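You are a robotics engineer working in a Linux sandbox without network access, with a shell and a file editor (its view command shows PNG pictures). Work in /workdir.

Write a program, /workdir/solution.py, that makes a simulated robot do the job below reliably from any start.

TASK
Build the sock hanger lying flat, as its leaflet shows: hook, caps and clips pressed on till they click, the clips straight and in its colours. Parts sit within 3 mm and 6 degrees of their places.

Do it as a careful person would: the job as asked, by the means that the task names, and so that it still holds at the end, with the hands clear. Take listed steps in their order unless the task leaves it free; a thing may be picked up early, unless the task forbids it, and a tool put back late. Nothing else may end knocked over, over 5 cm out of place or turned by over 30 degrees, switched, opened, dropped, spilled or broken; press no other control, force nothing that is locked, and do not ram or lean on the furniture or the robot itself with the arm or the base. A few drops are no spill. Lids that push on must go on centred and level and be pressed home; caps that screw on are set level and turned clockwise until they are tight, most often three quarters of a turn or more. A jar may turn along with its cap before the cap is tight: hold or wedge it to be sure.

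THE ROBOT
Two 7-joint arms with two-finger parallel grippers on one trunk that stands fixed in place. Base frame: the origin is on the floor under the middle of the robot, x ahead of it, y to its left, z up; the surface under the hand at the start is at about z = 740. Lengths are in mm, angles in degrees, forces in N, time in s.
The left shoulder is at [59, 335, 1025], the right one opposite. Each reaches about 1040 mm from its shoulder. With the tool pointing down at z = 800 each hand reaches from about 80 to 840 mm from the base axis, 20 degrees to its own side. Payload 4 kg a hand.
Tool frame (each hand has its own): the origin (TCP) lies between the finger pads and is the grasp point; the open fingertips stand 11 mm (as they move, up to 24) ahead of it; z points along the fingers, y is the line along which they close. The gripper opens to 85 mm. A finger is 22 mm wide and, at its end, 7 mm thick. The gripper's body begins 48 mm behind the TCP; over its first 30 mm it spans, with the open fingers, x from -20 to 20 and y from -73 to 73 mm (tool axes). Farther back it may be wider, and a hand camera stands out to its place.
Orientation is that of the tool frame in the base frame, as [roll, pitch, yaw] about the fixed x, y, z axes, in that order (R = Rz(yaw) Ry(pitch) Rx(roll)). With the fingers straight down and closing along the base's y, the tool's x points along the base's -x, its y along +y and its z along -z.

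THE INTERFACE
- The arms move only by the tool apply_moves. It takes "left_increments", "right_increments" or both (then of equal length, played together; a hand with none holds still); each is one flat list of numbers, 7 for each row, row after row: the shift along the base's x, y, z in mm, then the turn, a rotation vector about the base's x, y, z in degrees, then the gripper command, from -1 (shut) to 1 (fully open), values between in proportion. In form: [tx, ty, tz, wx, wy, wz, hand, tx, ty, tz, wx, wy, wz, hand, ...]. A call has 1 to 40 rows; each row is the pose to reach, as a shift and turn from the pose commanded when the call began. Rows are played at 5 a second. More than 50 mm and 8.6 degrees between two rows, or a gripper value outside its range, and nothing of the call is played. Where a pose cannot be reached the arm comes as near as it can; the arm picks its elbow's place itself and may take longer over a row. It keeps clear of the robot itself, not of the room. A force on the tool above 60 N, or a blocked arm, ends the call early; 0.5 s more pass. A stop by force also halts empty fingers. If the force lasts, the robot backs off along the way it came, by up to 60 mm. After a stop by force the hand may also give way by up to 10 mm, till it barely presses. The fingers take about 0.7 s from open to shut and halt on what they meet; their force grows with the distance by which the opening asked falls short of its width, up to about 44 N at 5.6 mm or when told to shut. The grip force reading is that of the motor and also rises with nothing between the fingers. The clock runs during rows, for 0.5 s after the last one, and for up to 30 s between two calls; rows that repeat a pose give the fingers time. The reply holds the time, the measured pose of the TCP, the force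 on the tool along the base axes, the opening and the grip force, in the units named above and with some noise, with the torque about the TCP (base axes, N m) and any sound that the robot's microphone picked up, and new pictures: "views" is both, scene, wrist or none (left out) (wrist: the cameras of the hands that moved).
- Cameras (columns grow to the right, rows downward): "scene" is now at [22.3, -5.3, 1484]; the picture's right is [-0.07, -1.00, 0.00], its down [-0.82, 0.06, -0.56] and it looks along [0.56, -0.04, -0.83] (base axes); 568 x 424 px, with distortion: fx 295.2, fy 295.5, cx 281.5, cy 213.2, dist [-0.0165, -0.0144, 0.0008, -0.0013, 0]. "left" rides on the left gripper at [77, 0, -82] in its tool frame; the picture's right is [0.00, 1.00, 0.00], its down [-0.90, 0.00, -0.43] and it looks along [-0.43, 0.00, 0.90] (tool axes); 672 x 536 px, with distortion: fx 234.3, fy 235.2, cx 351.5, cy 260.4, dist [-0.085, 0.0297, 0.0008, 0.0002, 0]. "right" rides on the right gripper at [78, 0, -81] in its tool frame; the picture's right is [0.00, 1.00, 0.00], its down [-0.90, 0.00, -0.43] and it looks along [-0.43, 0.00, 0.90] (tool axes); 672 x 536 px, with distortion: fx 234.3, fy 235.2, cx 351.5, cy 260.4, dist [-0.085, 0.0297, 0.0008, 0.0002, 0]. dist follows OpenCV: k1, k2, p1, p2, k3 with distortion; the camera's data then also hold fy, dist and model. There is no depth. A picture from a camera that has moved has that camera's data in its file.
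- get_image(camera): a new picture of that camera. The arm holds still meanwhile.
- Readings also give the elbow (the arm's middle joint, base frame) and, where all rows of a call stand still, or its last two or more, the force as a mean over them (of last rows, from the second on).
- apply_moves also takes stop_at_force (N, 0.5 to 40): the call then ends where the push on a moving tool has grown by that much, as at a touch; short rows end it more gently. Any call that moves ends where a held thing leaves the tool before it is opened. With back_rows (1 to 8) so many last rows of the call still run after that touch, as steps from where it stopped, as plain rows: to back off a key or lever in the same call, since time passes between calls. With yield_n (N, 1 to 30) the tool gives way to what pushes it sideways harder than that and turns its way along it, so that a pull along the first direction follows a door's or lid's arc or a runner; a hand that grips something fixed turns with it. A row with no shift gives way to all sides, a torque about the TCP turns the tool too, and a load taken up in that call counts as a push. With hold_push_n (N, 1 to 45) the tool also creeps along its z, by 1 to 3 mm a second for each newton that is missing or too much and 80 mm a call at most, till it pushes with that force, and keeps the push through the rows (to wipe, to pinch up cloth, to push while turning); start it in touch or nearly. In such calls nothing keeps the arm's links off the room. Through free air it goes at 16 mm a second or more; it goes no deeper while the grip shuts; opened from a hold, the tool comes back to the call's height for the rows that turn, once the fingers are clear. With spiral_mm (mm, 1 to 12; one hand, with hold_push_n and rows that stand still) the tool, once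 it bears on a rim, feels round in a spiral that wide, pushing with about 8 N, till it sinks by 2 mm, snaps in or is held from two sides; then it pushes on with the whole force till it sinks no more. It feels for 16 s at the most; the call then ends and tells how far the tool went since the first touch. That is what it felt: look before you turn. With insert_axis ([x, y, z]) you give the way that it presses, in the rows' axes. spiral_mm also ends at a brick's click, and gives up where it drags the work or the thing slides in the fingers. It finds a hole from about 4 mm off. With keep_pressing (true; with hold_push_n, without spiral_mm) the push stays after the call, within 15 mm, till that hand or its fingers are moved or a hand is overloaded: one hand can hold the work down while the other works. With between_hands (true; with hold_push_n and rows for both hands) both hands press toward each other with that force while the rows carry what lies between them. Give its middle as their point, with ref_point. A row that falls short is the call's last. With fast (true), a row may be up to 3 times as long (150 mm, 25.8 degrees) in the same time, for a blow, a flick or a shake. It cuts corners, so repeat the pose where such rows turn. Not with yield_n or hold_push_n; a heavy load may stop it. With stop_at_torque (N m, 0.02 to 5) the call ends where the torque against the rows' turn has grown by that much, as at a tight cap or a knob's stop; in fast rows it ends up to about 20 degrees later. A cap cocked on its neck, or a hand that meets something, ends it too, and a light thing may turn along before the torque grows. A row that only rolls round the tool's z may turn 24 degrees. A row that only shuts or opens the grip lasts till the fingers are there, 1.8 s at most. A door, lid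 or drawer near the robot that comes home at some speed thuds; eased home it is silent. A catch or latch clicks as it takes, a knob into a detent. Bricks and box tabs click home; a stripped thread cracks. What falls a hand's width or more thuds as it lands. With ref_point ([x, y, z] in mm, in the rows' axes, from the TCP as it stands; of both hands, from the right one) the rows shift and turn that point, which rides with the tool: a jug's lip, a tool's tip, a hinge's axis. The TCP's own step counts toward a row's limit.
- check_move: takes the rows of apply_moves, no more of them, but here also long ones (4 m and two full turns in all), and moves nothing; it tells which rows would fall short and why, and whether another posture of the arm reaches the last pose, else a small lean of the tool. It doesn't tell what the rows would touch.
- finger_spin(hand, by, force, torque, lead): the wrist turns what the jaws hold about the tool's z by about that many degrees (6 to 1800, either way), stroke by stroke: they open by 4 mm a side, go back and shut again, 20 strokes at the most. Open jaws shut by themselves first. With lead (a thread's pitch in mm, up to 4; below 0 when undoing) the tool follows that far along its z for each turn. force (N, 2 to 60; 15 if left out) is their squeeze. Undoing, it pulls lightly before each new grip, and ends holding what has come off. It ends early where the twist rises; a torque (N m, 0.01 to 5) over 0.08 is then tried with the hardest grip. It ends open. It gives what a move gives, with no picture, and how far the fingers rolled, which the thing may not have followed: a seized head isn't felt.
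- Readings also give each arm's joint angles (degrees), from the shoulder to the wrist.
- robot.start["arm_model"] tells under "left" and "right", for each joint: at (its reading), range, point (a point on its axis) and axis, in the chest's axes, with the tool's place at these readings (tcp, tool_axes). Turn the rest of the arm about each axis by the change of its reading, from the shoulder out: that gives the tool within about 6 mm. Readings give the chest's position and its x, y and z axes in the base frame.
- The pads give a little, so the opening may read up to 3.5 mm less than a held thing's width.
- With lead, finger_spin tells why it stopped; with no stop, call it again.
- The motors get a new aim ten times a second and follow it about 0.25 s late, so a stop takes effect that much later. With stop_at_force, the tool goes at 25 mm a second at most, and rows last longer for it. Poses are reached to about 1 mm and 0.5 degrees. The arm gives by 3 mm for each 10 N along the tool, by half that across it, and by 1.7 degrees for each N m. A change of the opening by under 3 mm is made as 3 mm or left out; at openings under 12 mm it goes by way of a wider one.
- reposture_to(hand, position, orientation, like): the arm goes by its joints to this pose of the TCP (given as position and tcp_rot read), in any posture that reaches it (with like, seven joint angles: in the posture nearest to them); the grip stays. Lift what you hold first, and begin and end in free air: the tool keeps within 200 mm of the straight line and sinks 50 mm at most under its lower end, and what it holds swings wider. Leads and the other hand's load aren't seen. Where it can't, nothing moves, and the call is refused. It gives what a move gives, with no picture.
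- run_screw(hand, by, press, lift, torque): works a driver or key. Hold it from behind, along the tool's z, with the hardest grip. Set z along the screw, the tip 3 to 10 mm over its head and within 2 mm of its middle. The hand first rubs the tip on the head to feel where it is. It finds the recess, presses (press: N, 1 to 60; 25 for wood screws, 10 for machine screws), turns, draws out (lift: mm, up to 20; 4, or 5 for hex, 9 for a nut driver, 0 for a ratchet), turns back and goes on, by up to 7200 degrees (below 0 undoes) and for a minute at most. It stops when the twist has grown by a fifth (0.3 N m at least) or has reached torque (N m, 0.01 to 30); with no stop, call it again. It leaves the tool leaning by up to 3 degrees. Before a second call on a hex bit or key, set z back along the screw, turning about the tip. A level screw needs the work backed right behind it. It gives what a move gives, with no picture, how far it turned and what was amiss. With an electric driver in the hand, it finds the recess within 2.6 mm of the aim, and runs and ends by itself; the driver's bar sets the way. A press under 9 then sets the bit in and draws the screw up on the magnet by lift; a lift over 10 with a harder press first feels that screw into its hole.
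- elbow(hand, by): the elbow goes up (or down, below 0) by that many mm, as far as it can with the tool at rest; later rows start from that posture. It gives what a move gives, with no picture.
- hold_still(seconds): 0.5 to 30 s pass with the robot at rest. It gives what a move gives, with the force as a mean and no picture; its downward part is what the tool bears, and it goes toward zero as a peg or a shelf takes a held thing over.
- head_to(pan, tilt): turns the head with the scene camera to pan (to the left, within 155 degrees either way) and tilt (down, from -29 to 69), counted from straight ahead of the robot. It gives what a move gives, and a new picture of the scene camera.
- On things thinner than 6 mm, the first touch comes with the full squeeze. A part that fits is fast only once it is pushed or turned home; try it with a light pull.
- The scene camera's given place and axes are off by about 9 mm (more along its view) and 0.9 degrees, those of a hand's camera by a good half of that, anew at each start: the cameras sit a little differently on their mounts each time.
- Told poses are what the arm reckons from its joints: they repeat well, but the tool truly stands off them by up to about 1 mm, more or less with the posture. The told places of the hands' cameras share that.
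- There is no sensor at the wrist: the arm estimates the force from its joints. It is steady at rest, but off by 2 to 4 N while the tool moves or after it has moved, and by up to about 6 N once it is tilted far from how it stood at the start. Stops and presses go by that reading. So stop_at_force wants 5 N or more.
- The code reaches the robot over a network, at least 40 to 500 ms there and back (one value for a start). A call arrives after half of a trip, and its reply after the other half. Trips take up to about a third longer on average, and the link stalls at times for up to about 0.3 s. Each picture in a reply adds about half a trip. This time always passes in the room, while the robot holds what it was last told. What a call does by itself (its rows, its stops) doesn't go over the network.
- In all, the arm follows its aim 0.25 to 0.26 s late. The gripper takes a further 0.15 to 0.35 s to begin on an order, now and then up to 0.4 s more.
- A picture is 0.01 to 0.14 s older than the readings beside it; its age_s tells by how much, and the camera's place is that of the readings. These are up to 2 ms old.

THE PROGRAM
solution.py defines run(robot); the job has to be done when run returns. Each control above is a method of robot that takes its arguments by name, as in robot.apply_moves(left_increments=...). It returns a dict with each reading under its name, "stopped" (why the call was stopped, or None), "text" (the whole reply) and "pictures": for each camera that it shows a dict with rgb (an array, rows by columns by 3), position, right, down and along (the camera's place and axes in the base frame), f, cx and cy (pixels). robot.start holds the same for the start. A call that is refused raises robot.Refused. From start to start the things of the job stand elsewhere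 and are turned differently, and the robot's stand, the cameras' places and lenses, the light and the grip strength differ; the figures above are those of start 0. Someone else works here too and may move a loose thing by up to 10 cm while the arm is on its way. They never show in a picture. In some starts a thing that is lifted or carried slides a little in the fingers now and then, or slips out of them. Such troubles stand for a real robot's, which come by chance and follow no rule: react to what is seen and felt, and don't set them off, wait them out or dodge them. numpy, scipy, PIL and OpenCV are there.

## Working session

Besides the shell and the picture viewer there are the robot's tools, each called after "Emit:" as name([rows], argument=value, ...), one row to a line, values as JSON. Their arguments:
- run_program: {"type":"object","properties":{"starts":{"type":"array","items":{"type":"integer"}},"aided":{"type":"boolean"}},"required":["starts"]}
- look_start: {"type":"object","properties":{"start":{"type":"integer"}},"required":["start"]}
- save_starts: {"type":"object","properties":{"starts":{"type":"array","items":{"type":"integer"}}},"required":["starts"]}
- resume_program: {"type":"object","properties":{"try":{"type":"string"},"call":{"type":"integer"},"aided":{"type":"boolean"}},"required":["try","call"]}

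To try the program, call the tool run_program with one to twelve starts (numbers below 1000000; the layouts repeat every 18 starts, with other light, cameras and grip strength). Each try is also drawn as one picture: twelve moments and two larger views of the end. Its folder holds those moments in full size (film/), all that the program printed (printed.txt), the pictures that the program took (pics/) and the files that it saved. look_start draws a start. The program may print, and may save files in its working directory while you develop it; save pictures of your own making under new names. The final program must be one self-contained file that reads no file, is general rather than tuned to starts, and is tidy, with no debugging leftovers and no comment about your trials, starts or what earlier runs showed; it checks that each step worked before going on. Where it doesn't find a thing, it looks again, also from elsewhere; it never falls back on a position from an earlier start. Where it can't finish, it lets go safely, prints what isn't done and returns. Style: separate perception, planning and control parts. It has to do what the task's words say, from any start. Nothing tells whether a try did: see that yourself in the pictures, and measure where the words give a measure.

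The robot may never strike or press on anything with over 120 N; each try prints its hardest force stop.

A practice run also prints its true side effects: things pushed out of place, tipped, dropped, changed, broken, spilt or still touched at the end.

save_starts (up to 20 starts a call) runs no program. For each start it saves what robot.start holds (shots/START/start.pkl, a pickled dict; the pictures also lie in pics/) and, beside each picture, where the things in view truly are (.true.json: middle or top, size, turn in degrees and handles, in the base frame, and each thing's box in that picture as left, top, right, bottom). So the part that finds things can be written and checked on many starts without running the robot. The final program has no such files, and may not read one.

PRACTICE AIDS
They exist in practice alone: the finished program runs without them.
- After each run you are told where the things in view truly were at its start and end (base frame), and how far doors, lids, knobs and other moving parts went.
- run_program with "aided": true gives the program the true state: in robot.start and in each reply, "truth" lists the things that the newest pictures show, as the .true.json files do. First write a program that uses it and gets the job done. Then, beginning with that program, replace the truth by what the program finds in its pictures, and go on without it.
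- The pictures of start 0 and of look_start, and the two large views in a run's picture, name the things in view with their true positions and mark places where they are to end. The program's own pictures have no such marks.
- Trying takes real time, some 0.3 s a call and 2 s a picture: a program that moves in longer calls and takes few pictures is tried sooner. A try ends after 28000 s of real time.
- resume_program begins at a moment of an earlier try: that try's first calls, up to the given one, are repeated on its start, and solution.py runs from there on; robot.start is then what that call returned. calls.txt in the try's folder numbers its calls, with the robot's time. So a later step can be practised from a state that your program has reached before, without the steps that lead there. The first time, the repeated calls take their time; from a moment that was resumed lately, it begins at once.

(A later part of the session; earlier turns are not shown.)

View /workdir/v/a.png

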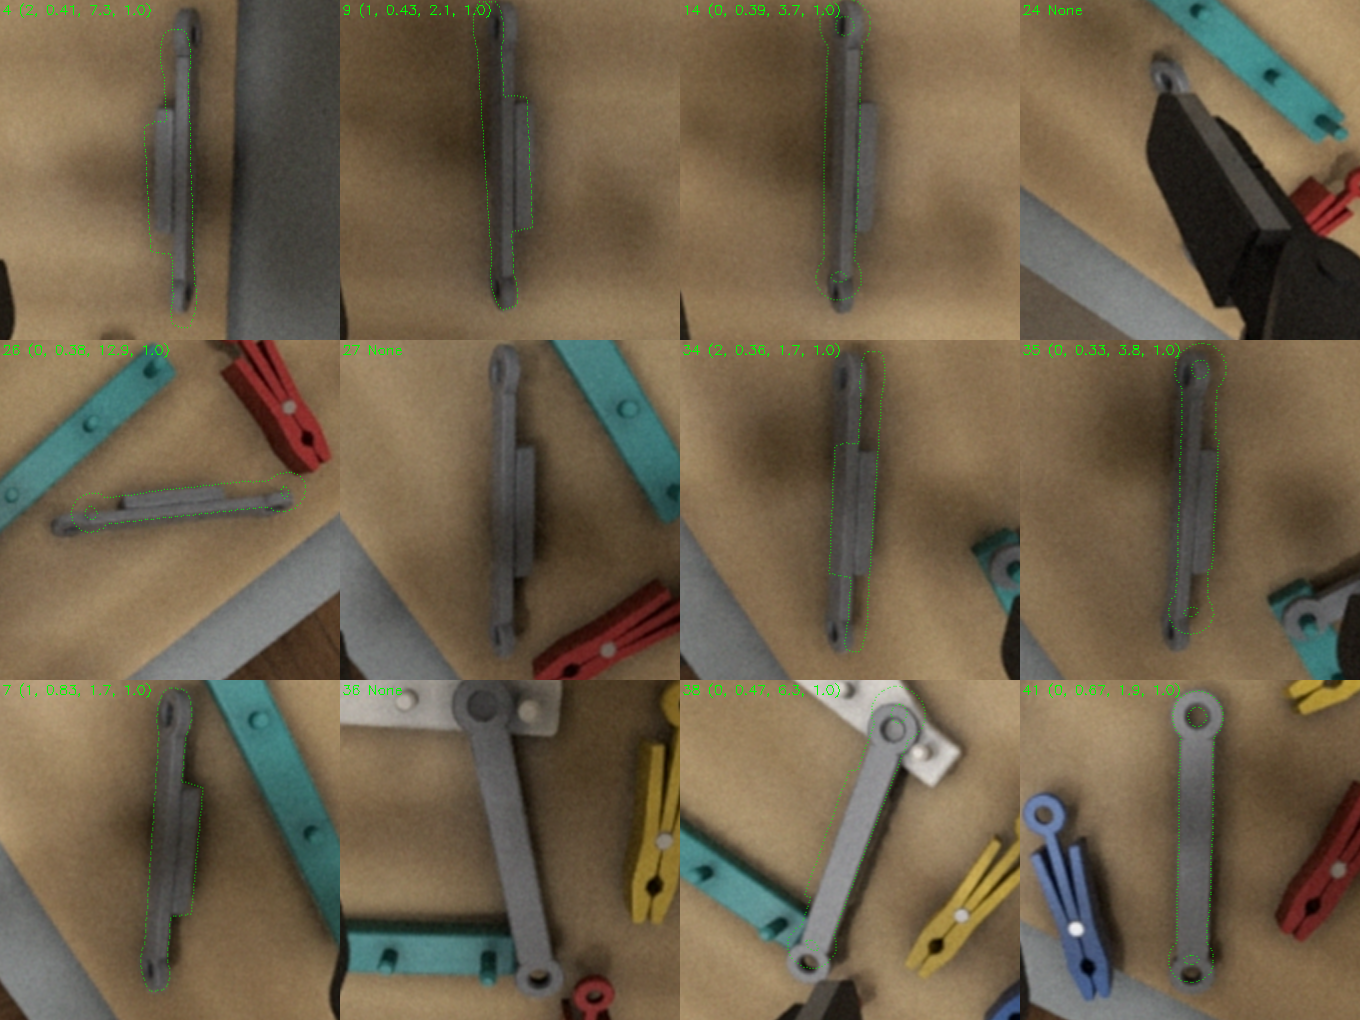

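```bash
cd /workdir && wc -l src/*.py && cat src/00_head.py src/10_parts.py src/20_view.py
```

```text
    88 src/00_head.py
   195 src/10_parts.py
   256 src/20_view.py
   149 src/24_layout.py
   226 src/26_find.py
   180 src/30_scene.py
   228 src/40_kinematics.py
   375 src/44_plan.py
   152 src/60_arm.py
   163 src/62_scout.py
   227 src/64_handler.py
   122 src/70_job.py
  2361 total
"""Builds the sock hanger that the leaflet shows, with the two hand cameras as the only eyes.

Lengths are in mm, angles in degrees, forces in N. A pose is a 4 x 4 matrix.
"""
import itertools
from dataclasses import dataclass, field, replace
from functools import cached_property, lru_cache

import cv2
import numpy as np
from scipy.spatial import ConvexHull, cKDTree
from scipy.spatial.transform import Rotation


# ======================================================================================
# Geometry
# ======================================================================================

SIDES = ('left', 'right')
UP = np.array([0.0, 0.0, 1.0])


def shift(x=0.0, y=0.0, z=0.0):
    pose = np.eye(4)
    pose[:3, 3] = x, y, z
    return pose


def turn(x=0.0, y=0.0, z=0.0):
    """The pose that turns by a rotation vector."""
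    pose = np.eye(4)
    pose[:3, :3] = cv2.Rodrigues(np.radians([x, y, z]).astype(float))[0]
    return pose


def rotation_vector(pose):
    return Rotation.from_matrix(pose[:3, :3]).as_rotvec(degrees=True)


def inverse(pose):
    return np.linalg.inv(pose)


def apply(pose, points):
    return np.asarray(points, float) @ pose[:3, :3].T + pose[:3, 3]


def place_of(pose):
    return pose[:3, 3].copy()


def at_height(pose, z):
    return shift(z=z - pose[2, 3]) @ pose


def turned_about(pose, point, vector):
    return shift(*point) @ turn(*vector) @ shift(*-np.asarray(point)) @ pose


def halfway(first, second):
    middle = (place_of(first) + place_of(second)) / 2
    return turned_about(shift(*middle - place_of(first)) @ first, middle, rotation_vector(second @ inverse(first)) / 2)


def heading(pose):
    """The turn of a pose about the vertical, whatever its tilt."""
    return np.degrees(np.arctan2(pose[1, 0] - pose[0, 1], pose[0, 0] + pose[1, 1]))


def wrap(angle):
    return (angle + 180.0) % 360.0 - 180.0


def distance(a, b):
    """The level distance between two poses."""
    return float(np.hypot(*(a[:2, 3] - b[:2, 3])))


DOWN = turn(x=180)


def tool_axes(yaw=0.0, pitch=0.0, roll=0.0):
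    """Fingers down, the camera toward yaw; pitch leans the fingertips toward the camera's side."""
    return turn(z=yaw) @ turn(y=-pitch) @ turn(x=roll) @ DOWN


class Trouble(Exception):
    """A step did not go as planned."""


# ======================================================================================
# The kit. A part's x points toward the hook's end of the finished hanger, its z up from
# its underside. A shape is a list of convex solids, each given by its corners.
# ======================================================================================

def prism(outline, bottom, top):
    return [np.array([[x, y, z] for z in {bottom, top} for x, y in outline], float)]


def box(x0, x1, y0, y1, bottom, top):
    return prism(list(itertools.product((x0, x1), (y0, y1))), bottom, top)


def arc(x, y, radius, angles):
    return [(x + radius * np.cos(a), y + radius * np.sin(a)) for a in np.radians(angles)]


def disc(x, y, radius, bottom, top):
    return prism(arc(x, y, radius, np.arange(0, 360, 15)), bottom, top)


def ring(x, y, inner, outer, bottom, top, first=0.0, last=360.0):
    angles = np.linspace(first, last, 19)
    return [prism(arc(x, y, inner, pair) + arc(x, y, outer, pair), bottom, top)[0]
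            for pair in zip(angles, angles[1:])]


def beam(start, end, width, bottom, top):
    """A straight strip in short lengths, so that it can bend with the lens."""
    start, end = np.array(start, float), np.array(end, float)
    length = np.linalg.norm(end - start)
    across = np.array([start[1] - end[1], end[0] - start[0]]) * width / 2 / length
    stations = np.linspace(start, end, int(length // 25) + 2)
    return [prism([a - across, a + across, b - across, b + across], bottom, top)[0]
            for a, b in zip(stations, stations[1:])]


def mirrored(shape):
    return shape + [solid * [1, -1, 1] for solid in shape]


RAIL_WIDTH, RAIL_HEIGHT = 18.0, 10.0
CLIP_PINS = np.linspace(115, -115, 6)  # along a rail, from left to right
END_PINS = (150.0, -150.0)
SHORT_PIN_TOP, END_PIN_TOP = 18.0, 23.0
APEX = 48.0
RAIL_SPACING = 96.0
FRAME_ON_BOARD = 30.0  # ahead of the board's middle: there the whole hanger lies on the board
CAP_SEAT = 15.0
CLIP_COLOURS = ('red', 'yellow', 'blue')


def rail(bottom):
    return beam((0, -160), (0, 160), RAIL_WIDTH, bottom, RAIL_HEIGHT)


def triangle(bottom):
    struts = mirrored(beam((2.4, 148), (48.15, 8), 11.65, bottom, RAIL_HEIGHT))
    return rail(bottom) + struts + disc(APEX, 0, 12, bottom, RAIL_HEIGHT)


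RAIL_PINS = ([disc(0, y, 3, RAIL_HEIGHT, SHORT_PIN_TOP)[0] for y in CLIP_PINS]
             + [disc(0, y, 3, RAIL_HEIGHT, END_PIN_TOP)[0] for y in END_PINS])
BARE_PIN = disc(0, 0, 3, -0.5, END_PIN_TOP - CAP_SEAT)  # what a link leaves free, in the axes of the cap's seat
FACES = {'frame': triangle(RAIL_HEIGHT), 'bar': rail(RAIL_HEIGHT) + disc(9, 0, 9, RAIL_HEIGHT, RAIL_HEIGHT)}
FACE_SEEMS_LOWER = 0.85  # than it is, since its lit edges are rounded
SHAPES = {
    'frame': triangle(0) + RAIL_PINS + disc(APEX, 0, 3, RAIL_HEIGHT, SHORT_PIN_TOP),
    'bar': rail(0) + disc(9, 0, 9, 0, RAIL_HEIGHT) + RAIL_PINS,
    'hook': (ring(0, 0, 3.4, 7.5, 10, 14) + box(5, 15, -4, 4, 10, 14) + box(14.5, 33, -6, 6, 0, 14)
             + ring(52, 0, 17.7, 25.8, 0, 14, -180, 100)),
    'link': (ring(48, 0, 3.4, 9, 0, 4.5) + ring(-48, 0, 3.4, 9, 0, 4.5) + beam((-43, 0), (43, 0), 12, 0, 4.5)
             + box(-24, 24, -6, 6, 4.5, 13)),
    'clip': (ring(0, 0, 3.4, 7.5, 10, 14) + box(-44, -5, -2.2, 2.2, 10, 14)
             + prism([(-75, -5.3), (-75, 5.3), (-60.5, -7.9), (-60.5, 7.9), (-44, -7.2), (-44, 7.2)], 0, 14)
             + mirrored(prism([(-44, 2.2), (-44, 7.2), (-13, 5.4), (-13, 9.3)], 0, 14))),
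    'cap': [np.vstack(disc(0, 0, 8, 0, 9.8) + disc(0, 0, 6.2, 11.5, 11.5) + disc(0, 0, 3, 12, 12))],
}
HULLS = {kind: (corners := np.vstack(shape))[ConvexHull(corners).vertices] for kind, shape in SHAPES.items()}
MIDDLES = {'frame': (10, 0, 5), 'bar': (0, 0, 5), 'hook': (44, 0, 7), 'link': (0, 0, 5),
           'clip': (-42, 0, 7), 'cap': (0, 0, 6)}
RESTS = {  # the turns after which a part lies still; the first is the right way up
    'frame': [turn()],
    'bar': [turn(), turn(y=90), turn(y=-90)],
    'hook': [turn(), turn(x=180)],
    'link': [turn(), turn(x=111), turn(x=-111)],
    'clip': [turn(), turn(x=90), turn(x=-90), turn(x=180)],
    'cap': [turn(), turn(y=90), turn(y=180)],
}


def cloud(shape, step=1.5):
    """Points along the edges and across the faces of a shape."""
    points = []
    for solid in shape:
        for a, b in itertools.combinations(solid, 2):
            points.append(np.linspace(a, b, int(np.linalg.norm(b - a) / step) + 2))
    points = np.vstack(points)
    return points[np.unique(np.round(points / step), axis=0, return_index=True)[1]]


CLOUDS = {kind: cloud(shape) for kind, shape in SHAPES.items()}


def lying(kind, rest, x, y, yaw, level):
    """The pose of a part that lies on a level surface with its middle over x, y."""
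    pose = turn(z=yaw) @ RESTS[kind][rest] @ shift(*-np.array(MIDDLES[kind], float))
    return shift(x, y, level - apply(pose, HULLS[kind])[:, 2].min()) @ pose


@dataclass(eq=False)
class Part:
    kind: str
    colour: str
    pose: np.ndarray
    rest: int = 0  # which of RESTS it lies in
    score: float = 0.0  # how well it matched the picture
    handled: int = 0  # how often it was taken up
    failures: int = 0  # how often something went wrong with it
    slot: 'Slot' = None  # the one on whose pin it was put
    doubted: bool = False  # it may not lie as it seems to, so it is laid down afresh before it is mounted

    @property
    def middle(self):
        return apply(self.pose, MIDDLES[self.kind])

    @property
    def lean(self):
        """Its pose without the turn of its rest."""
        return self.pose @ inverse(RESTS[self.kind][self.rest])

    @property
    def yaw(self):
        return heading(self.lean)

    @property
    def tilt(self):
        return np.degrees(np.arccos(min(1.0, self.lean[2, 2])))

    @property
    def name(self):
        return f'{self.colour} {self.kind}'


@dataclass(eq=False)
class Slot:
    """A part's place in the finished hanger."""
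    kind: str
    colour: str
    base: str  # what it sits on
    seat: np.ndarray  # its pose in the axes of that
    name: str
    filled: bool = False


def building_steps(frame_colours, bar_colours):
    """The leaflet's steps in their order, each as the slots that it fills."""
    ends = list(zip(SIDES, END_PINS))
    return [
        [Slot('frame', 'white', 'board', shift(FRAME_ON_BOARD), 'the frame')],
        [Slot('hook', 'teal', 'frame', shift(APEX), 'the hook')],
        [Slot('bar', 'teal', 'frame', shift(-RAIL_SPACING), 'the bar')],
        [Slot('link', 'grey', 'frame', shift(-RAIL_SPACING / 2, y, RAIL_HEIGHT), f'the {side} link')
         for side, y in ends],
        [Slot('cap', 'black', base, shift(0, y, CAP_SEAT), f"the {base}'s {side} cap")
         for base in ('frame', 'bar') for side, y in ends],
        *([Slot('clip', colour, base, shift(0, y), f"the {base}'s clip {number}")
           for number, (colour, y) in enumerate(zip(colours, CLIP_PINS), 1)]
          for base, colours in (('frame', frame_colours), ('bar', bar_colours)))]


BOARD_DEPTH, BOARD_WIDTH, BOARD_THICKNESS = 340.0, 880.0, 9.0
BOARD = [box(x, x + 34, y, y + 40, 0, 0)[0] for x in np.arange(-170, 170, 34) for y in np.arange(-440, 440, 40)]
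TABLE_HEIGHT, TABLE_WIDTH = 740.0, 1240.0
LEAFLET_WIDTH, LEAFLET_HEIGHT, LEAFLET_LEAN = 420.0, 297.0, 30.0
FULL_OPENING = 85.0


def finger_reach(width):
    """How far the fingertips stand ahead of the grasp point."""
    return 24 - 57 + np.sqrt(57 ** 2 - (width / 2 - 6) ** 2)


def hand_shape(width):
    """The gripper as its own camera sees it."""
    half, tip = width / 2, finger_reach(width)
    finger = (box(-11, 11, half, half + 7.5, tip - 38, tip)
              + [np.array([[x, y, z] for x in (-12, 12)
                           for y, z in ((half + 2, tip - 18), (half + 9, tip - 18), (half + 2, tip - 45),
                                        (half + 30, tip - 45), (half + 30, tip - 56))])]
              + [np.array([[x, y, z] for x in (-20, 20)
                           for y, z in ((half, tip - 41), (half + 32, tip - 48), (6, -85), (75, -85))])])
    return mirrored(finger) + box(-20, 20, -40, 40, -85, -47)


# ======================================================================================
# Perception: pictures, colours and outlines
# ======================================================================================

WOOD_TINT = np.array([0.20, 0.0, -0.35])  # log of the board's red and blue over its green
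CONTRASTS = {  # the mix of red, green and blue in which a colour stands out from its surroundings
    'red': (1.0, -1.2, 0.0), 'yellow': (0.0, 0.75, -1.0), 'blue': (-0.8, 0.0, 1.0), 'teal': (-1.0, 1.0, 0.0),
    'white': (0.0, 0.0, 0.7), 'black': (-0.4, -0.5, 0.0), 'lit teal': (-1.0, 1.0, 0.0)}
FACE_COLOURS = {'frame': 'white', 'bar': 'lit teal'}
HUES = CLIP_COLOURS + ('teal', 'wood')  # these show in the shade too


def ramp(value, middle, width):
    return np.clip((value - middle) / width + 0.5, 0, 1)


def sample(image, pixels):
    pixels = np.asarray(pixels, np.float32)
    return cv2.remap(image, pixels[..., 0], pixels[..., 1], cv2.INTER_LINEAR, borderMode=cv2.BORDER_REPLICATE)


def grown(mask, by):
    kernel = cv2.getStructuringElement(cv2.MORPH_ELLIPSE, (2 * abs(by) + 1,) * 2)
    return (cv2.dilate if by > 0 else cv2.erode)(mask.astype(np.uint8), kernel) > 0


@dataclass
class Camera:
    """What is learnt about a hand's camera: how it really sits, and its colour cast."""
    mount: np.ndarray = field(default_factory=lambda: np.eye(4))
    cast: np.ndarray = field(default_factory=lambda: np.zeros(3))
    calibrated: bool = False


class View:
    """A hand camera's picture, with the lens and the hand that took it."""

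    def __init__(self, picture, camera, tool, width):
        self.rgb, self.camera, self.tool, self.width = np.asarray(picture['rgb']), camera, tool, width
        axes = np.array([picture['right'], picture['down'], picture['along']], float).T
        self.told = shift(*picture['position'])
        self.told[:3, :3] = Rotation.from_matrix(axes).as_matrix()
        self.lens = np.array([[picture['f'], 0, picture['cx']],
                              [0, picture.get('fy', picture['f']), picture['cy']], [0, 0, 1]], float)
        self.distortion = np.array(picture.get('dist', np.zeros(5)), float)
        self.known = {}

    @property
    def pose(self):
        return self.told @ self.camera.mount

    def project(self, local):
        """The pixels of points given in the camera's own axes."""
        x, y = np.moveaxis(local[..., :2] / np.maximum(local[..., 2:], 1.0), -1, 0)
        k1, k2, p1, p2, k3 = self.distortion
        square = np.minimum(x * x + y * y, 4.0)
        radial = 1 + square * (k1 + square * (k2 + square * k3))
        bent = np.stack([x * radial + 2 * p1 * x * y + p2 * (square + 2 * x * x),
                         y * radial + 2 * p2 * x * y + p1 * (square + 2 * y * y)], -1)
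        return np.clip(bent * np.diag(self.lens)[:2] + self.lens[:2, 2], -3000, 3000)

    def pixels(self, points):
        return self.project(apply(inverse(self.pose), points))

    def rays(self, pixels):
        plane = cv2.undistortPointsIter(np.array(pixels, float).reshape(-1, 1, 2), self.lens, self.distortion,
                                        None, None, (3, 12, 1e-6)).reshape(-1, 2)
        return np.c_[plane, np.ones(len(plane))]

    def on_level(self, pixels, z):
        """The points at height z that are seen at these pixels."""
        rays = self.rays(pixels) @ self.pose[:3, :3].T
        return self.pose[:3, 3] + rays * (z - self.pose[2, 3]) / np.minimum(rays[:, 2:], -0.05)

    def draw(self, shape, local, zoom=1):
        """A shape's mask at a pose in the camera's axes, and its top left pixel; zoomed masks are cropped."""
        points, ends = apply(local, np.vstack(shape)), np.cumsum([len(solid) for solid in shape])
        corners, size = self.project(points), np.array(self.rgb.shape[1::-1])
        low = np.clip(np.floor(corners.min(0)) - 2, -4, size) if zoom > 1 else np.zeros(2)
        high = np.clip(np.ceil(corners.max(0)) + 3, low + 1, size + 4) if zoom > 1 else size
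        mask = np.zeros((zoom * (high - low)).astype(int)[::-1], np.uint8)
        corners = np.round((corners - low) * zoom * 16).astype(np.int32)
        for first, last, depth in zip([0, *ends], ends, np.minimum.reduceat(points[:, 2], [0, *ends[:-1]])):
            if depth > 5:
                cv2.fillConvexPoly(mask, cv2.convexHull(corners[first:last]), 1, cv2.LINE_8, 4)
        return mask, low

    def mask(self, shape, pose):
        return self.draw(shape, inverse(self.pose) @ pose)[0] > 0

    def silhouette(self, parts, margin=4):
        solids = [apply(part.pose, solid) for part in parts for solid in SHAPES[part.kind]]
        return grown(self.mask(solids, np.eye(4)), margin) if solids else np.zeros(self.rgb.shape[:2], bool)

    def share(self, part):
        """How much of a part is in free view."""
        return float(sample(self.clear, self.pixels(apply(part.pose, CLOUDS[part.kind][None, ::7]))).mean())

    def outline(self, shape, local):
        """Points on a shape's outline: their pixels, outward normals and places on the shape."""
        zoom, span = 4, 6
        mask, corner = self.draw(shape, local, zoom)
        loops = [loop[:, 0] / zoom + corner for loop in cv2.findContours(mask, cv2.RETR_LIST, cv2.CHAIN_APPROX_NONE)[0]
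                 if len(loop) > 5 * span]
        if not loops:
            return np.zeros((0, 2)), np.zeros((0, 2)), np.zeros((0, 3))
        pixels = np.vstack([(sum(np.roll(loop, i, 0) for i in range(-2, 3)) / 5)[::span] for loop in loops])
        along = np.vstack([(np.roll(loop, -span, 0) - np.roll(loop, span, 0))[::span] for loop in loops])
        normals = along[:, ::-1] * [-1, 1] / (np.linalg.norm(along, axis=1)[:, None] + 1e-9)
        corners = apply(local, np.vstack(shape))
        depths = corners[cKDTree(self.project(corners)).query(pixels)[1], 2:]
        return pixels, normals, apply(inverse(local), self.rays(pixels) * depths)

    def remembered(self, name, compute):
        key = name, self.camera.calibrated, self.camera.cast.tobytes()
            self.known[key] = compute()

    @property
    def clear(self):
        """The pixels that the hand doesn't hide."""
        def compute():
            clear = ~grown(self.mask(hand_shape(self.width), self.tool), 1 if self.camera.calibrated else 24)
            clear[[0, 1, -2, -1]] = clear[:, [0, 1, -2, -1]] = False
            return clear.astype(np.uint8)
        return self.remembered('clear', compute)

    @property
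    def logs(self):
        """The log of red, green and blue, without the camera's cast."""
        return self.remembered('logs', lambda: np.log(cv2.GaussianBlur(self.rgb.astype(np.float32), (0, 0), 0.7) + 8)
                               - self.camera.cast.astype(np.float32))

    def matte(self, colour):
        """How surely each pixel has a colour, from 0 to 1."""
        def compute():
            light = self.logs[..., 1]
            red, blue = self.logs[..., 0] - light, self.logs[..., 2] - light
            if colour == 'white':
                small = cv2.resize(light * 40, None, fx=0.25, fy=0.25, interpolation=cv2.INTER_AREA).astype(np.uint8)
                light = light - cv2.resize(cv2.medianBlur(small, 21), light.shape[::-1]) / np.float32(40)
            return {
                'red': lambda: ramp(red + 0.5 * blue, 0.22, 0.2),
                'yellow': lambda: np.minimum(ramp(-blue - 1.7 * red, 0.15, 0.14), ramp(red - 0.5 * blue, 0.25, 0.08)),
                'blue': lambda: ramp(blue, 0.05, 0.12),
                'teal': lambda: np.minimum(ramp(-red - 0.5 * blue, 0.2, 0.16), ramp(0.02, blue, 0.06)),
                'wood': lambda: np.minimum(ramp(-blue, 0.235, 0.08), ramp(0.32, red, 0.04)),
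                'neutral': lambda: np.minimum(ramp(0.21, np.abs(blue), 0.08), ramp(0.2, np.abs(red), 0.08)),
                'white': lambda: np.minimum(self.matte('neutral'), ramp(light, 0.1, 0.1)),
                'grey': lambda: 1 - self.matte('wood'),
                'coloured': lambda: sum(self.matte(colour) for colour in CLIP_COLOURS + ('teal',)),
            }[colour]().astype(np.float32)
        return self.remembered(colour, compute)

    def contrast(self, colour):
        def compute():
            light = cv2.GaussianBlur(self.rgb[..., 1].astype(np.float32), (0, 0), 15) + 20
            return np.exp(self.logs) @ np.float32(CONTRASTS[colour]) / light
        return self.remembered(colour + ' contrast', compute)

    def edges(self, colour, pixels, normals, reach):
        """How far out along each normal the edge of a thing of this colour lies, and how plain it is."""
        steps = np.arange(-2 * reach - 4, 2 * reach + 5) / 2
        lines = pixels[:, None] + normals[:, None] * steps[:, None]
        if colour == 'grey':
            profile = sample(self.logs, lines)
            drop = np.linalg.norm(profile[:, :-4] - profile[:, 4:], axis=2) * 2
        else:
            profile = sample(self.matte(colour) if reach > 2 and colour in HUES else self.contrast(colour), lines)
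            drop = (profile[:, :-4] - profile[:, 4:] + profile[:, 1:-3] - profile[:, 3:-1]) * 1.5
        steps, rows = steps[2:-2], np.arange(len(pixels))
        best = np.argmax((drop * np.exp(-0.5 * (steps / reach) ** 2))[:, 1:-1], axis=1) + 1
        for _ in range(2):
            best = np.clip(best + np.argmax([drop[rows, best + i] for i in (-1, 0, 1)], 0) - 1, 1, len(steps) - 2)
        before, peak, after = (drop[rows, best + i] for i in (-1, 0, 1))
        offsets = steps[best] + np.clip((before - after) / np.minimum(before - 2 * peak + after, -1e-6), -1, 1) / 4
        return offsets, ramp(peak, 0.16, 0.2)

    def shows(self, pixels, normals, hidden=None):
        """Which outline points have a free view to both sides."""
        clear = self.clear if hidden is None else self.clear * ~hidden
        return sample(clear, pixels[:, None] + normals[:, None] * np.array([-1.5, 2.5])[:, None]).min(1) > 0


def align(targets, local_pose, spread, reaches):
    """Finds the parameters at which a thing's outline lies on the edges in the pictures.

    Each target is a view, a shape, its colour and the pixels that hide it. local_pose(parameters, view) is the
    thing's pose in that camera's axes, spread tells how far from zero each parameter may be, and reaches how many
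    pixels each pass searches. Also returns the share of the outline that was found.
    """
    count = len(spread)
    spread = np.append(spread, 0.15)  # the last parameter is by how many pixels blur swells the shape
    parameters, found = np.zeros(count + 1), 0.0
    for reach in reaches:
        slopes, offsets, weights = [], [], []
        for view, shape, colour, hidden in targets:
            local = local_pose(parameters[:count], view)
            pixels, normals, points = view.outline(shape, local)
            shown = view.shows(pixels, normals, hidden) if len(pixels) else np.zeros(0, bool)
            if shown.sum() < 8:
                continue
            pixels, normals, points = pixels[shown], normals[shown], points[shown]
            offset, weight = view.edges(colour, pixels + parameters[count] * normals, normals, reach)
            base = view.project(apply(local, points))
            moved = [view.project(apply(local_pose(parameters[:count] + step, view), points)) - base
                     for step in np.eye(count) * 0.05]
            slopes.append(np.c_[(np.array(moved) * normals).sum(2).T / 0.05, np.ones(len(points))])
            offsets.append(offset)
            weights.append(weight)
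        if not slopes:
            return parameters[:count], 0.0
        slopes, offsets, weights = np.vstack(slopes), np.hstack(offsets), np.hstack(weights)
        step = np.zeros(count + 1)
        for scale in np.array([1.0, 0.5, 0.3, 0.25, 0.25]) * reach:
            trust = weights / (1 + ((offsets - slopes @ step) / scale) ** 2)
            step = np.linalg.solve(slopes.T @ (slopes * trust[:, None]) + np.diag(spread ** -2.0),
                                   slopes.T @ (trust * offsets) - parameters / spread ** 2)
        parameters = parameters + step
        found = float(np.mean(weights * np.exp(-0.5 * (offsets - slopes @ step) ** 2)))
    return parameters[:count], found


def fit(targets, pose, pivot, spread, reaches):
    """Shifts and turns a pose onto the pictures. The six spreads are along and about the pivot's axes."""
    free = np.flatnonzero(spread)

    def posed(parameters):
        motion = np.zeros(6)
        motion[free] = parameters
        return pivot @ shift(*motion[:3]) @ turn(*motion[3:]) @ inverse(pivot) @ pose

    parameters, found = align(targets, lambda parameters, view: inverse(view.pose) @ posed(parameters),
                              np.array(spread)[free], reaches)
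    return posed(parameters), found


def calibrate(views, frame):
    """Finds how a camera really sits on its hand from its views of the frame, and with that the frame's pose."""
    camera, first = views[0].camera, views[0].camera.mount

    def posed(parameters):
        return (first @ shift(*parameters[:3]) @ turn(*parameters[3:6]),
                frame @ shift(*parameters[6:9]) @ turn(z=parameters[9]))

    def local_pose(parameters, view):
        mount, pose = posed(parameters)
        return inverse(view.told @ mount) @ pose

    parameters, found = align([(view, FACES['frame'], 'white', None) for view in views], local_pose,
                              [8, 8, 8, 1, 1, 1, 20, 20, 8, 5], [20, 14, 10, 6, 4, 2, 2])
    camera.mount, frame = posed(parameters)
    return frame, found
```

```bash
cd /workdir && cat src/26_find.py src/30_scene.py
```

```text
# ======================================================================================
# Perception: the parts
# ======================================================================================

class Relief:
    """The height of the table, the board and some parts, on a 1 mm grid."""
    CORNER, SIZE = np.array([100, -900]), (1000, 1800)

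    def __init__(self, board, rim, parts=()):
        self.board, self.rim = board, rim
        self.heights = np.full(self.SIZE, board[2, 3] - BOARD_THICKNESS, np.float32)
        solids = [apply(board, box(-BOARD_DEPTH / 2, BOARD_DEPTH / 2, -BOARD_WIDTH / 2, BOARD_WIDTH / 2, 0, 0)[0])]
        solids += [apply(part.pose, solid) for part in parts for solid in SHAPES[part.kind]]
        for solid in sorted(solids, key=lambda solid: solid[:, 2].max()):
            corners = np.round((solid[:, :2] - self.CORNER)[:, ::-1] * 16).astype(np.int32)
            cv2.fillConvexPoly(self.heights, cv2.convexHull(corners), float(solid[:, 2].max()), cv2.LINE_8, 4)

    def look_up(self, grid, points):
        index = np.clip(np.round(points[..., :2] - self.CORNER).astype(int), 0, np.array(self.SIZE) - 1)
        return grid[index[..., 0], index[..., 1]]

    def at(self, points):
        return self.look_up(self.heights, points)

    @cached_property
    def spaces(self):
        level = self.board[2, 3]
        bare = (np.abs(self.heights - level) < 0.01) | (np.abs(self.heights - level + BOARD_THICKNESS) < 0.01)
        return cv2.distanceTransform(np.uint8(bare), cv2.DIST_L2, 3)

    def space(self, points):
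        """The level distance to the nearest part."""
        return self.look_up(self.spaces, points)

    def on_board(self, points, margin=0.0):
        x, y, _ = np.moveaxis(np.abs(apply(inverse(self.board), points)), -1, 0)
        return (x < BOARD_DEPTH / 2 - margin) & (y < BOARD_WIDTH / 2 - margin)

    def on_table(self, points):
        x, y, _ = np.moveaxis(apply(inverse(self.board), points), -1, 0)
        return (-self.rim < x + BOARD_DEPTH / 2) & (x < BOARD_DEPTH / 2 + 200) & (abs(y) < TABLE_WIDTH / 2 - 25)

    def settle(self, kind, rest, x, y, yaw):
        """The pose in which a part comes to lie lowest with its middle over x, y."""
        pose = lying(kind, rest, x, y, yaw, 0.0)
        middle, points = apply(pose, MIDDLES[kind]), apply(pose, CLOUDS[kind])
        under = self.at(points)
        if np.ptp(under) == 0:
            return shift(z=under[0]) @ pose
        slopes = np.linspace(-0.45, 0.45, 31)
        slopes = np.array(list(itertools.product(slopes, slopes)), np.float32)
        bearing = points[:, 2] < points[:, 2].min() + 11
        arms = np.float32(apply(turn(z=-yaw), points - middle)[bearing, :2])
        lifts = (np.float32(under - points[:, 2])[bearing] - slopes @ arms.T).max(1)
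        best = np.argmin(lifts + np.linalg.norm(slopes, axis=1))
        tilt = apply(turn(z=yaw), np.degrees(np.arctan([slopes[best, 1], -slopes[best, 0], 0])))
        return shift(z=lifts[best]) @ turned_about(pose, middle, tilt)


def refit(view, relief, part, reaches, hidden=None):
    """The part as it lies according to this view, scored by its outline and its colour."""
    colour, pose, found = part.colour, part.pose, 0.0
    for reach in reaches:
        pivot = shift(*apply(pose, MIDDLES[part.kind]))
        spin = 0 if part.kind == 'cap' and part.rest != 1 else 15
        pose, found = fit([(view, SHAPES[part.kind], colour, hidden)], pose, pivot, [8, 8, 0, 0, 0, spin], [reach])
        if reach > 2:
            part = replace(part, pose=pose)
            pose = relief.settle(part.kind, part.rest, *part.middle[:2], part.yaw)
    inside = view.mask(SHAPES[part.kind], pose)
    clear = view.clear > 0 if hidden is None else (view.clear > 0) & ~hidden
    if (inside & clear).sum() < 0.3 * inside.sum() + 10:
        return replace(part, pose=pose, score=0.0)
    if colour == 'black':
        return replace(part, pose=pose, score=found)
    if colour == 'grey':
        clear &= view.remembered('board', lambda: grown(view.mask(BOARD, relief.board), -3))
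    filled, spilt = (view.matte(colour)[area & clear] for area in (inside, grown(inside, 6) & ~inside))
    return replace(part, pose=pose, score=(found + (filled.sum() + 16) / (len(filled) + 20)) / 2
                   - spilt.sum() / (len(spilt) + 20))


def best_fit(view, relief, guesses, hidden=None):
    """The one of several guesses at a part that matches the view best."""
    guesses = sorted((refit(view, relief, guess, [8, 5], hidden) for guess in guesses), key=lambda part: -part.score)
    guesses = [refit(view, relief, guess, [3, 2, 2], hidden) for guess in guesses[:4]]
    return max(guesses, key=lambda part: part.score + (0.04 if part.rest == 0 else 0))


def patches(mask, least):
    """The pixels of each patch in a mask."""
    count, labels, stats, _ = cv2.connectedComponentsWithStats(mask.astype(np.uint8))
    return [np.argwhere(labels == i)[:, ::-1] for i in range(1, count) if stats[i, cv2.CC_STAT_AREA] >= least]


def find_coloured(view, relief, colour, wanted, hidden):
    """The clips, or the hook and the bar, at the places that are wanted."""
    level, parts = relief.board[2, 3] + 6, []
    mask = (view.matte(colour) > 0.5) & (view.clear > 0) & ~hidden
    queue = patches(grown(grown(mask, 1), -1), 60)
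    while queue:
        pixels = queue.pop()
        points = view.on_level(pixels[::3], level)
        centre, sides, _ = cv2.minAreaRect(np.float32(points[:, :2]))
        centre, length = np.r_[centre, level], max(sides)
        if not 45 < length < 420 or not relief.on_table(centre) or not wanted(points).any():
            continue
        kind = 'clip' if colour != 'teal' else 'bar' if length > 150 else 'hook'
        image = np.full(mask.shape, -1, np.float32)
        image[pixels[:, 1], pixels[:, 0]] = 1
        grid = TopView(centre, [length / 2 + 25] * 2, 4 if kind == 'bar' else 2)
        evidence, seen = grid.lay(view, image)
        guesses, yaws = [], np.arange(0, 360, 3 if kind == 'bar' else 8)
        for rest in range(len(RESTS[kind])):
            flat = lying(kind, rest, 0, 0, 0, 0)
            if rest == 0 or kind == 'hook':
                axis = grid.search(evidence * seen, SHAPES[kind], flat, yaws, 8)[0][2]
            for yaw in (axis,) if kind == 'hook' else (axis, axis + 180):
                place = grid.search(evidence * seen, SHAPES[kind], flat, yaw + yaws[:5] - yaws[2], 8)[0]
                guesses.append(Part(kind, colour, relief.settle(kind, rest, *place), rest))
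        part = best_fit(view, relief, guesses, hidden)
        if part.score > 0.35:
            parts.append(part)
            queue += patches((image > 0) & ~grown(view.mask(SHAPES[kind], part.pose), 3), max(60, len(pixels) // 4))
    return parts


def edge_field(image):
    """The doubled direction of the edges as complex numbers, whose length nears 1 for plain edges."""
    slopes = [cv2.Sobel(image, cv2.CV_32F, *order, scale=0.125) for order in ((0, 1), (1, 0))]
    doubled = ((slopes[0] + 1j * slopes[1]) ** 2).sum(2)
    return doubled / (np.abs(doubled) + 0.025 ** 2)


def roundness(edges, step, radii):
    """How well the edges around each point follow circles of these radii."""
    half = int(max(radii) / step) + 2
    offsets = step * (np.arange(-half, half + 1)[:, None] + 1j * np.arange(-half, half + 1))
    kernel = sum(np.exp(-0.5 * ((np.abs(offsets) - radius) / step) ** 2) / radius for radius in radii)
    kernel = kernel * np.exp(2j * np.angle(offsets)) * (offsets != 0) / kernel.sum()
    return sum(cv2.filter2D(np.float32(part(edges)), -1, np.float32(part(kernel))) for part in (np.real, np.imag))


def plain_edges(view, relief, hidden):
    """A grid under the camera, and on it the edges that no coloured part accounts for."""
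    camera = place_of(view.pose)
    height = camera[2] - relief.board[2, 3]
    grid = TopView(camera - (height - 2) * UP, [1.1 * height + 60] * 2, max(1.0, height / 240))
    logs, seen = grid.lay(view, view.logs)
    seen &= grid.lay(view, np.uint8(grown(view.matte('coloured') > 0.5, 4) | hidden))[0] == 0
    seen &= grown(relief.on_table(grid.points - 11 * UP), -4)
    x, y, _ = np.moveaxis(np.abs(apply(inverse(relief.board), grid.points)), -1, 0)
    seen &= np.abs(np.maximum(x - BOARD_DEPTH / 2, y - BOARD_WIDTH / 2)) > 2 + grid.step
    return grid, edge_field(logs) * seen


def find_links(view, relief, wanted, hidden):
    """The grey links. They hardly differ from the table, so they are found by the run of their edges."""
    grid, edges = plain_edges(view, relief, hidden)
    layers = np.dstack([edges.real, edges.imag, roundness(edges, grid.step, (3.4, 9)),
                        grid.lay(view, view.matte('wood'))[0]]).astype(np.float32)

    def ahead(image, along, across=0.0):
        return np.roll(image, (round(along / grid.step), round(across / grid.step)), (0, 1))

    best, best_yaw = np.zeros(edges.shape, np.float32), np.zeros(edges.shape)
    for yaw in range(0, 180, 3):
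        real, imaginary, eyes, wood = cv2.split(rotated(layers, -yaw))
        lines = -np.cos(np.radians(2 * yaw)) * real - np.sin(np.radians(2 * yaw)) * imaginary
        lines = cv2.dilate(cv2.blur(np.float32(lines), (1, int(90 / grid.step))), np.ones((1, 3)))
        lines -= 0.8 * np.maximum(np.maximum(ahead(lines, 100), ahead(lines, -100)), 0)
        eyes = cv2.dilate(eyes, np.ones((3, 3)))
        scores = (np.minimum(ahead(lines, 0, 6), ahead(lines, 0, -6)) + np.minimum(ahead(eyes, 48), ahead(eyes, -48))
                  - cv2.blur(wood, (3, int(90 / grid.step))))
        scores = rotated(scores, yaw)
        best_yaw[scores > best] = yaw
        best = np.maximum(best, scores)
    best *= wanted(grid.points) & relief.on_table(grid.points)
    links = []
    while best.max() > 0.65 and len(links) < 2:
        index = np.unravel_index(np.argmax(best), best.shape)
        (x, y, _), yaw = grid.points[index], best_yaw[index]
        left = np.array([-np.sin(np.radians(yaw)), np.cos(np.radians(yaw))])
        guesses = [Part('link', 'grey', relief.settle('link', rest, *((x, y) + aside * left), yaw), rest)
                   for rest, aside in ((0, 0), (1, 0), (1, -4), (2, 0), (2, 4))]
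        plain = relief.on_board(apply(guesses[0].pose, HULLS['link'])).all()
        links.append(best_fit(view, relief, guesses if plain else guesses[:1], hidden))
        best[np.linalg.norm(grid.points - grid.points[index], axis=2) < 45] = 0
    return links


def hole_depth(view, pose):
    """How much darker the middle of a cap's upper face is than its rim: plain where the cap is upside down."""
    top = apply(pose, MIDDLES['cap']) + 6 * UP
    angles = np.radians(np.arange(0, 360, 15))
    circle = np.c_[np.cos(angles), np.sin(angles), 0 * angles]
    light = sample(view.logs.mean(2), view.pixels(top + np.array([2.2, 3.0, 5.0, 6.0])[:, None, None] * circle))
    return float(np.median(light[2:].mean(0) - light[:2].min(0)))


def find_caps(view, relief, wanted, hidden):
    """The black caps, as dark spots of their size."""
    grid, edges = plain_edges(view, relief, hidden)
    light = grid.lay(view, view.logs[..., 0])[0]
    size = int(25 / grid.step) | 1
    closed = cv2.morphologyEx(cv2.GaussianBlur(light, (0, 0), 1), cv2.MORPH_CLOSE, np.ones((size, size)))
    dark = cv2.GaussianBlur(closed - light, (0, 0), 4 / grid.step)
    scores = np.minimum(dark, 0.6) + cv2.GaussianBlur(roundness(edges, grid.step, (7.5, 9, 10.5)), (0, 0), 1)
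    scores *= wanted(grid.points) & relief.on_table(grid.points)
    caps = []
    for _ in range(6):
        if scores.max() < 0.8:
            break
        index = np.unravel_index(np.argmax(scores), scores.shape)
        x, y, _ = view.on_level(view.pixels(grid.points[index]), relief.at(grid.points[index]) + 6)[0]
        guesses = [Part('cap', 'black', lying('cap', rest, x, y, yaw, relief.at(np.array([x, y]))), rest)
                   for rest, yaw in [(0, 0), (2, 0)] + [(1, yaw) for yaw in range(0, 360, 30)]]
        cap = best_fit(view, relief, guesses, hidden)
        if cap.rest != 1:
            cap = refit(view, relief, guesses[int(hole_depth(view, cap.pose) > 0.45)], [5, 3, 2], hidden)
        if cap.score > 0.65 and view.matte('coloured')[view.mask(SHAPES['cap'], cap.pose)].mean() < 0.15:
            caps.append(cap)
        scores[np.linalg.norm(grid.points - grid.points[index], axis=2) < 16] = 0
    return caps


def find_held(view, part):
    """A part as it really lies between the fingers, given how it should."""
    pivot = view.tool @ shift(z=finger_reach(view.width) - 4)
    target, best = (view, SHAPES[part.kind], part.colour, None), None
    spread = [3, 0.5, 1, 0, 0, 0] if part.kind == 'cap' else [3, 0.5, 1, 0.5, 3, 2]
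    for slid in (0, -6, 6):
        start = pivot @ shift(slid) @ inverse(pivot) @ part.pose
        pose, found = fit([target], start, pivot, spread, [8, 5, 3, 2, 2])
        if best is None or found > best.score + 0.1:
            best = replace(part, pose=pose, score=found)
        if best.score > 0.7:
            break
    return best


# ======================================================================================
# Perception: what is known of the scene
# ======================================================================================

class Scene:
    """Where the board, the leaflet, the loose parts and the growing hanger are."""

    def __init__(self, board, rim, frame):
        self.board, self.rim, self.leaflet = board, rim, None
        self.frame, self.bar = Part('frame', 'white', frame), None
        self.loose, self.steps = [self.frame], []
        self.fresh = []  # the loose parts that the last picture showed closely
        self.passed_on = None  # the part that was laid down last

    @property
    def level(self):
        return self.board[2, 3]

    @property
    def slots(self):
        return [slot for step in self.steps for slot in step]

    def missing(self, kind):
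        return [slot for slot in self.slots if slot.kind == kind and not slot.filled]

    def lacks(self, kind):
        return not self.steps or bool(self.missing(kind))

    def next_slots(self):
        """The empty slots of the first step that isn't finished."""
        return next((empty for step in self.steps if (empty := [slot for slot in step if not slot.filled])), [])

    @property
    def linked(self):
        return len(self.missing('link')) < len(END_PINS)

    def slot_of(self, kind):
        return next(slot for slot in self.slots if slot.kind == kind)

    def rail(self, kind):
        return {'frame': self.frame, 'bar': self.bar}.get(kind)

    def place(self, slot):
        return (self.board if slot.base == 'board' else self.rail(slot.base).pose) @ slot.seat

    def built(self):
        return [self.rail(slot.kind) or Part(slot.kind, slot.colour, self.place(slot))
                for slot in self.slots if slot.filled]

    def planned(self):
        """The parts of the finished hanger."""
        poses, parts = {'board': self.board}, []
        for slot in self.slots:
            settled = slot.kind == 'frame' and slot.filled
            poses[slot.kind] = self.frame.pose if settled else poses[slot.base] @ slot.seat
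            parts.append(Part(slot.kind, slot.colour, poses[slot.kind]))
        return parts

    def relief(self, parts):
        return Relief(self.board, self.rim, parts)

    def others(self, part):
        return self.built() + [other for other in self.loose if other is not part]

    def obstacles(self, part, more=()):
        """The relief among which a part is handled; what sits on the frame goes along with that."""
        riders = [] if part is self.frame else self.built()
        return self.relief([*riders, *more, *(other for other in self.loose if other is not part)])

    def fill(self, slot, part):
        slot.filled = True
        if slot.kind == 'bar':
            self.bar = part
        if part in self.loose:
            self.loose.remove(part)

    def loosen(self, rail):
        """Counts the frame or the bar among the loose parts again."""
        self.slot_of(rail.kind).filled, self.bar = False, None if rail is self.bar else self.bar
        self.loose.append(rail)

    def take(self, part):
        self.loose.remove(part)
        self.fresh = []
        part.handled, part.slot = part.handled + 1, None

    def observe(self, view, focus, radius, held=None):
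        """Brings the loose parts around a point up to date."""
        def wanted(points):
            return np.linalg.norm((points - focus)[..., :2], axis=-1) < radius

        known = self.built() + ([held] if held else [])
        relief, found = self.relief(self.built()), []
        hidden = grown(view.mask(LEAFLET_STAND, self.leaflet), 6)
        for colour in CLIP_COLOURS + (('teal',) if self.lacks('bar') else ()):
            alike = [part for part in known if part.colour == colour]
            found += find_coloured(view, relief, colour, wanted, hidden | view.silhouette(alike))
        hidden |= view.silhouette(known + found + [self.frame] + [part for part in self.loose if not wanted(part.middle)])
        for kind, find in (('link', find_links), ('cap', find_caps)):
            if self.lacks(kind):
                found += find(view, relief, wanted, hidden)
                hidden |= view.silhouette(found)
        self.merge(view, focus, [part for part in found if view.share(part) > 0.8])

    def merge(self, view, focus, found):
        self.fresh = []
        for old in [part for part in self.loose if part is not self.frame]:
            near = [new for new in found if new.name == old.name and np.linalg.norm(new.middle - old.middle) < 30]
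            close = np.linalg.norm((old.middle - focus)[:2]) < 50
            if near:
                new = min(near, key=lambda new: np.linalg.norm(new.middle - old.middle))
                found.remove(new)
                if old.kind == 'cap' and old.handled and old.rest == new.rest == 1 and abs(wrap(new.yaw - old.yaw)) > 90:
                    new.pose = turned_about(new.pose, new.middle, 180 * UP)  # its two ends look alike from the side
                old.pose, old.rest, old.score = new.pose, new.rest, new.score
                self.fresh += [old] * bool(close)
            elif close and view.share(old) > 0.8:
                self.loose.remove(old)
        self.loose += found

    def track(self, view, rail, held=None):
        """Follows the frame or the bar as it shifts a little. Returns how well it was seen."""
        load = view.silhouette([held] if held else [], 3)
        hidden = load | view.silhouette([part for part in self.others(rail) if part is not rail], 3)
        targets = [(view, FACES[rail.kind], FACE_COLOURS[rail.kind], hidden)]
        linked = [slot.seat[1, 3] for slot in self.slots if slot.kind == 'link' and slot.filled]
        for slot in self.slots:
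            if slot.kind == 'cap' and slot.base == rail.kind and slot.seat[1, 3] in linked:
                shape, colour = (SHAPES['cap'], 'black') if slot.filled else (BARE_PIN, rail.colour)
                targets.append((view, [apply(slot.seat, solid) for solid in shape], colour, load))
        below = apply(inverse(rail.pose), place_of(view.pose))[1]
        pose, found = fit(targets, rail.pose, rail.pose @ shift(0, below), [3, 3, 1, 0, 0, 1.5], [8, 5, 3, 2, 2])
        if found > 0.5:
            rail.pose = at_height(pose, self.level)
        return found

    def seat_error(self, view, slot):
        """How a mounted part lies in the axes of its place, or None if it isn't seen there."""
        place = self.place(slot)
        spread, best = [1.5, 1.5, 0, 0, 0, 0 if slot.kind == 'cap' else 6], (0.4, None)
        for askew in (0, -7, 7, -16, 16) if slot.kind in ('hook', 'clip') else (0,):
            pose, found = fit([(view, SHAPES[slot.kind], slot.colour, None)], place @ turn(z=askew), place, spread,
                              [8, 5, 3, 2, 2])
            if found > best[0]:
                best = found + 0.05, inverse(place) @ pose
            if found > 0.65:
                break
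        return best[1]

    def locate_work(self, view):
        """Finds the frame and the bar anew in a view from high up. Returns whether they were found."""
        if self.track(view, self.frame) < 0.7:
            pose = find_rail([view], self.board, 'frame', 'white')
            if pose is None:
                return False
            self.frame.pose = pose
        if self.bar and self.track(view, self.bar) < 0.7:
            if not self.linked:
                self.loosen(self.bar)
            else:
                pose = find_rail([view], self.board, 'bar', 'teal', heading(self.frame.pose) + np.arange(-30, 31, 2))
                self.bar.pose = self.bar.pose if pose is None else pose
        return all(self.track(view, rail) > 0.6 for rail in (self.frame, self.bar) if rail)
```

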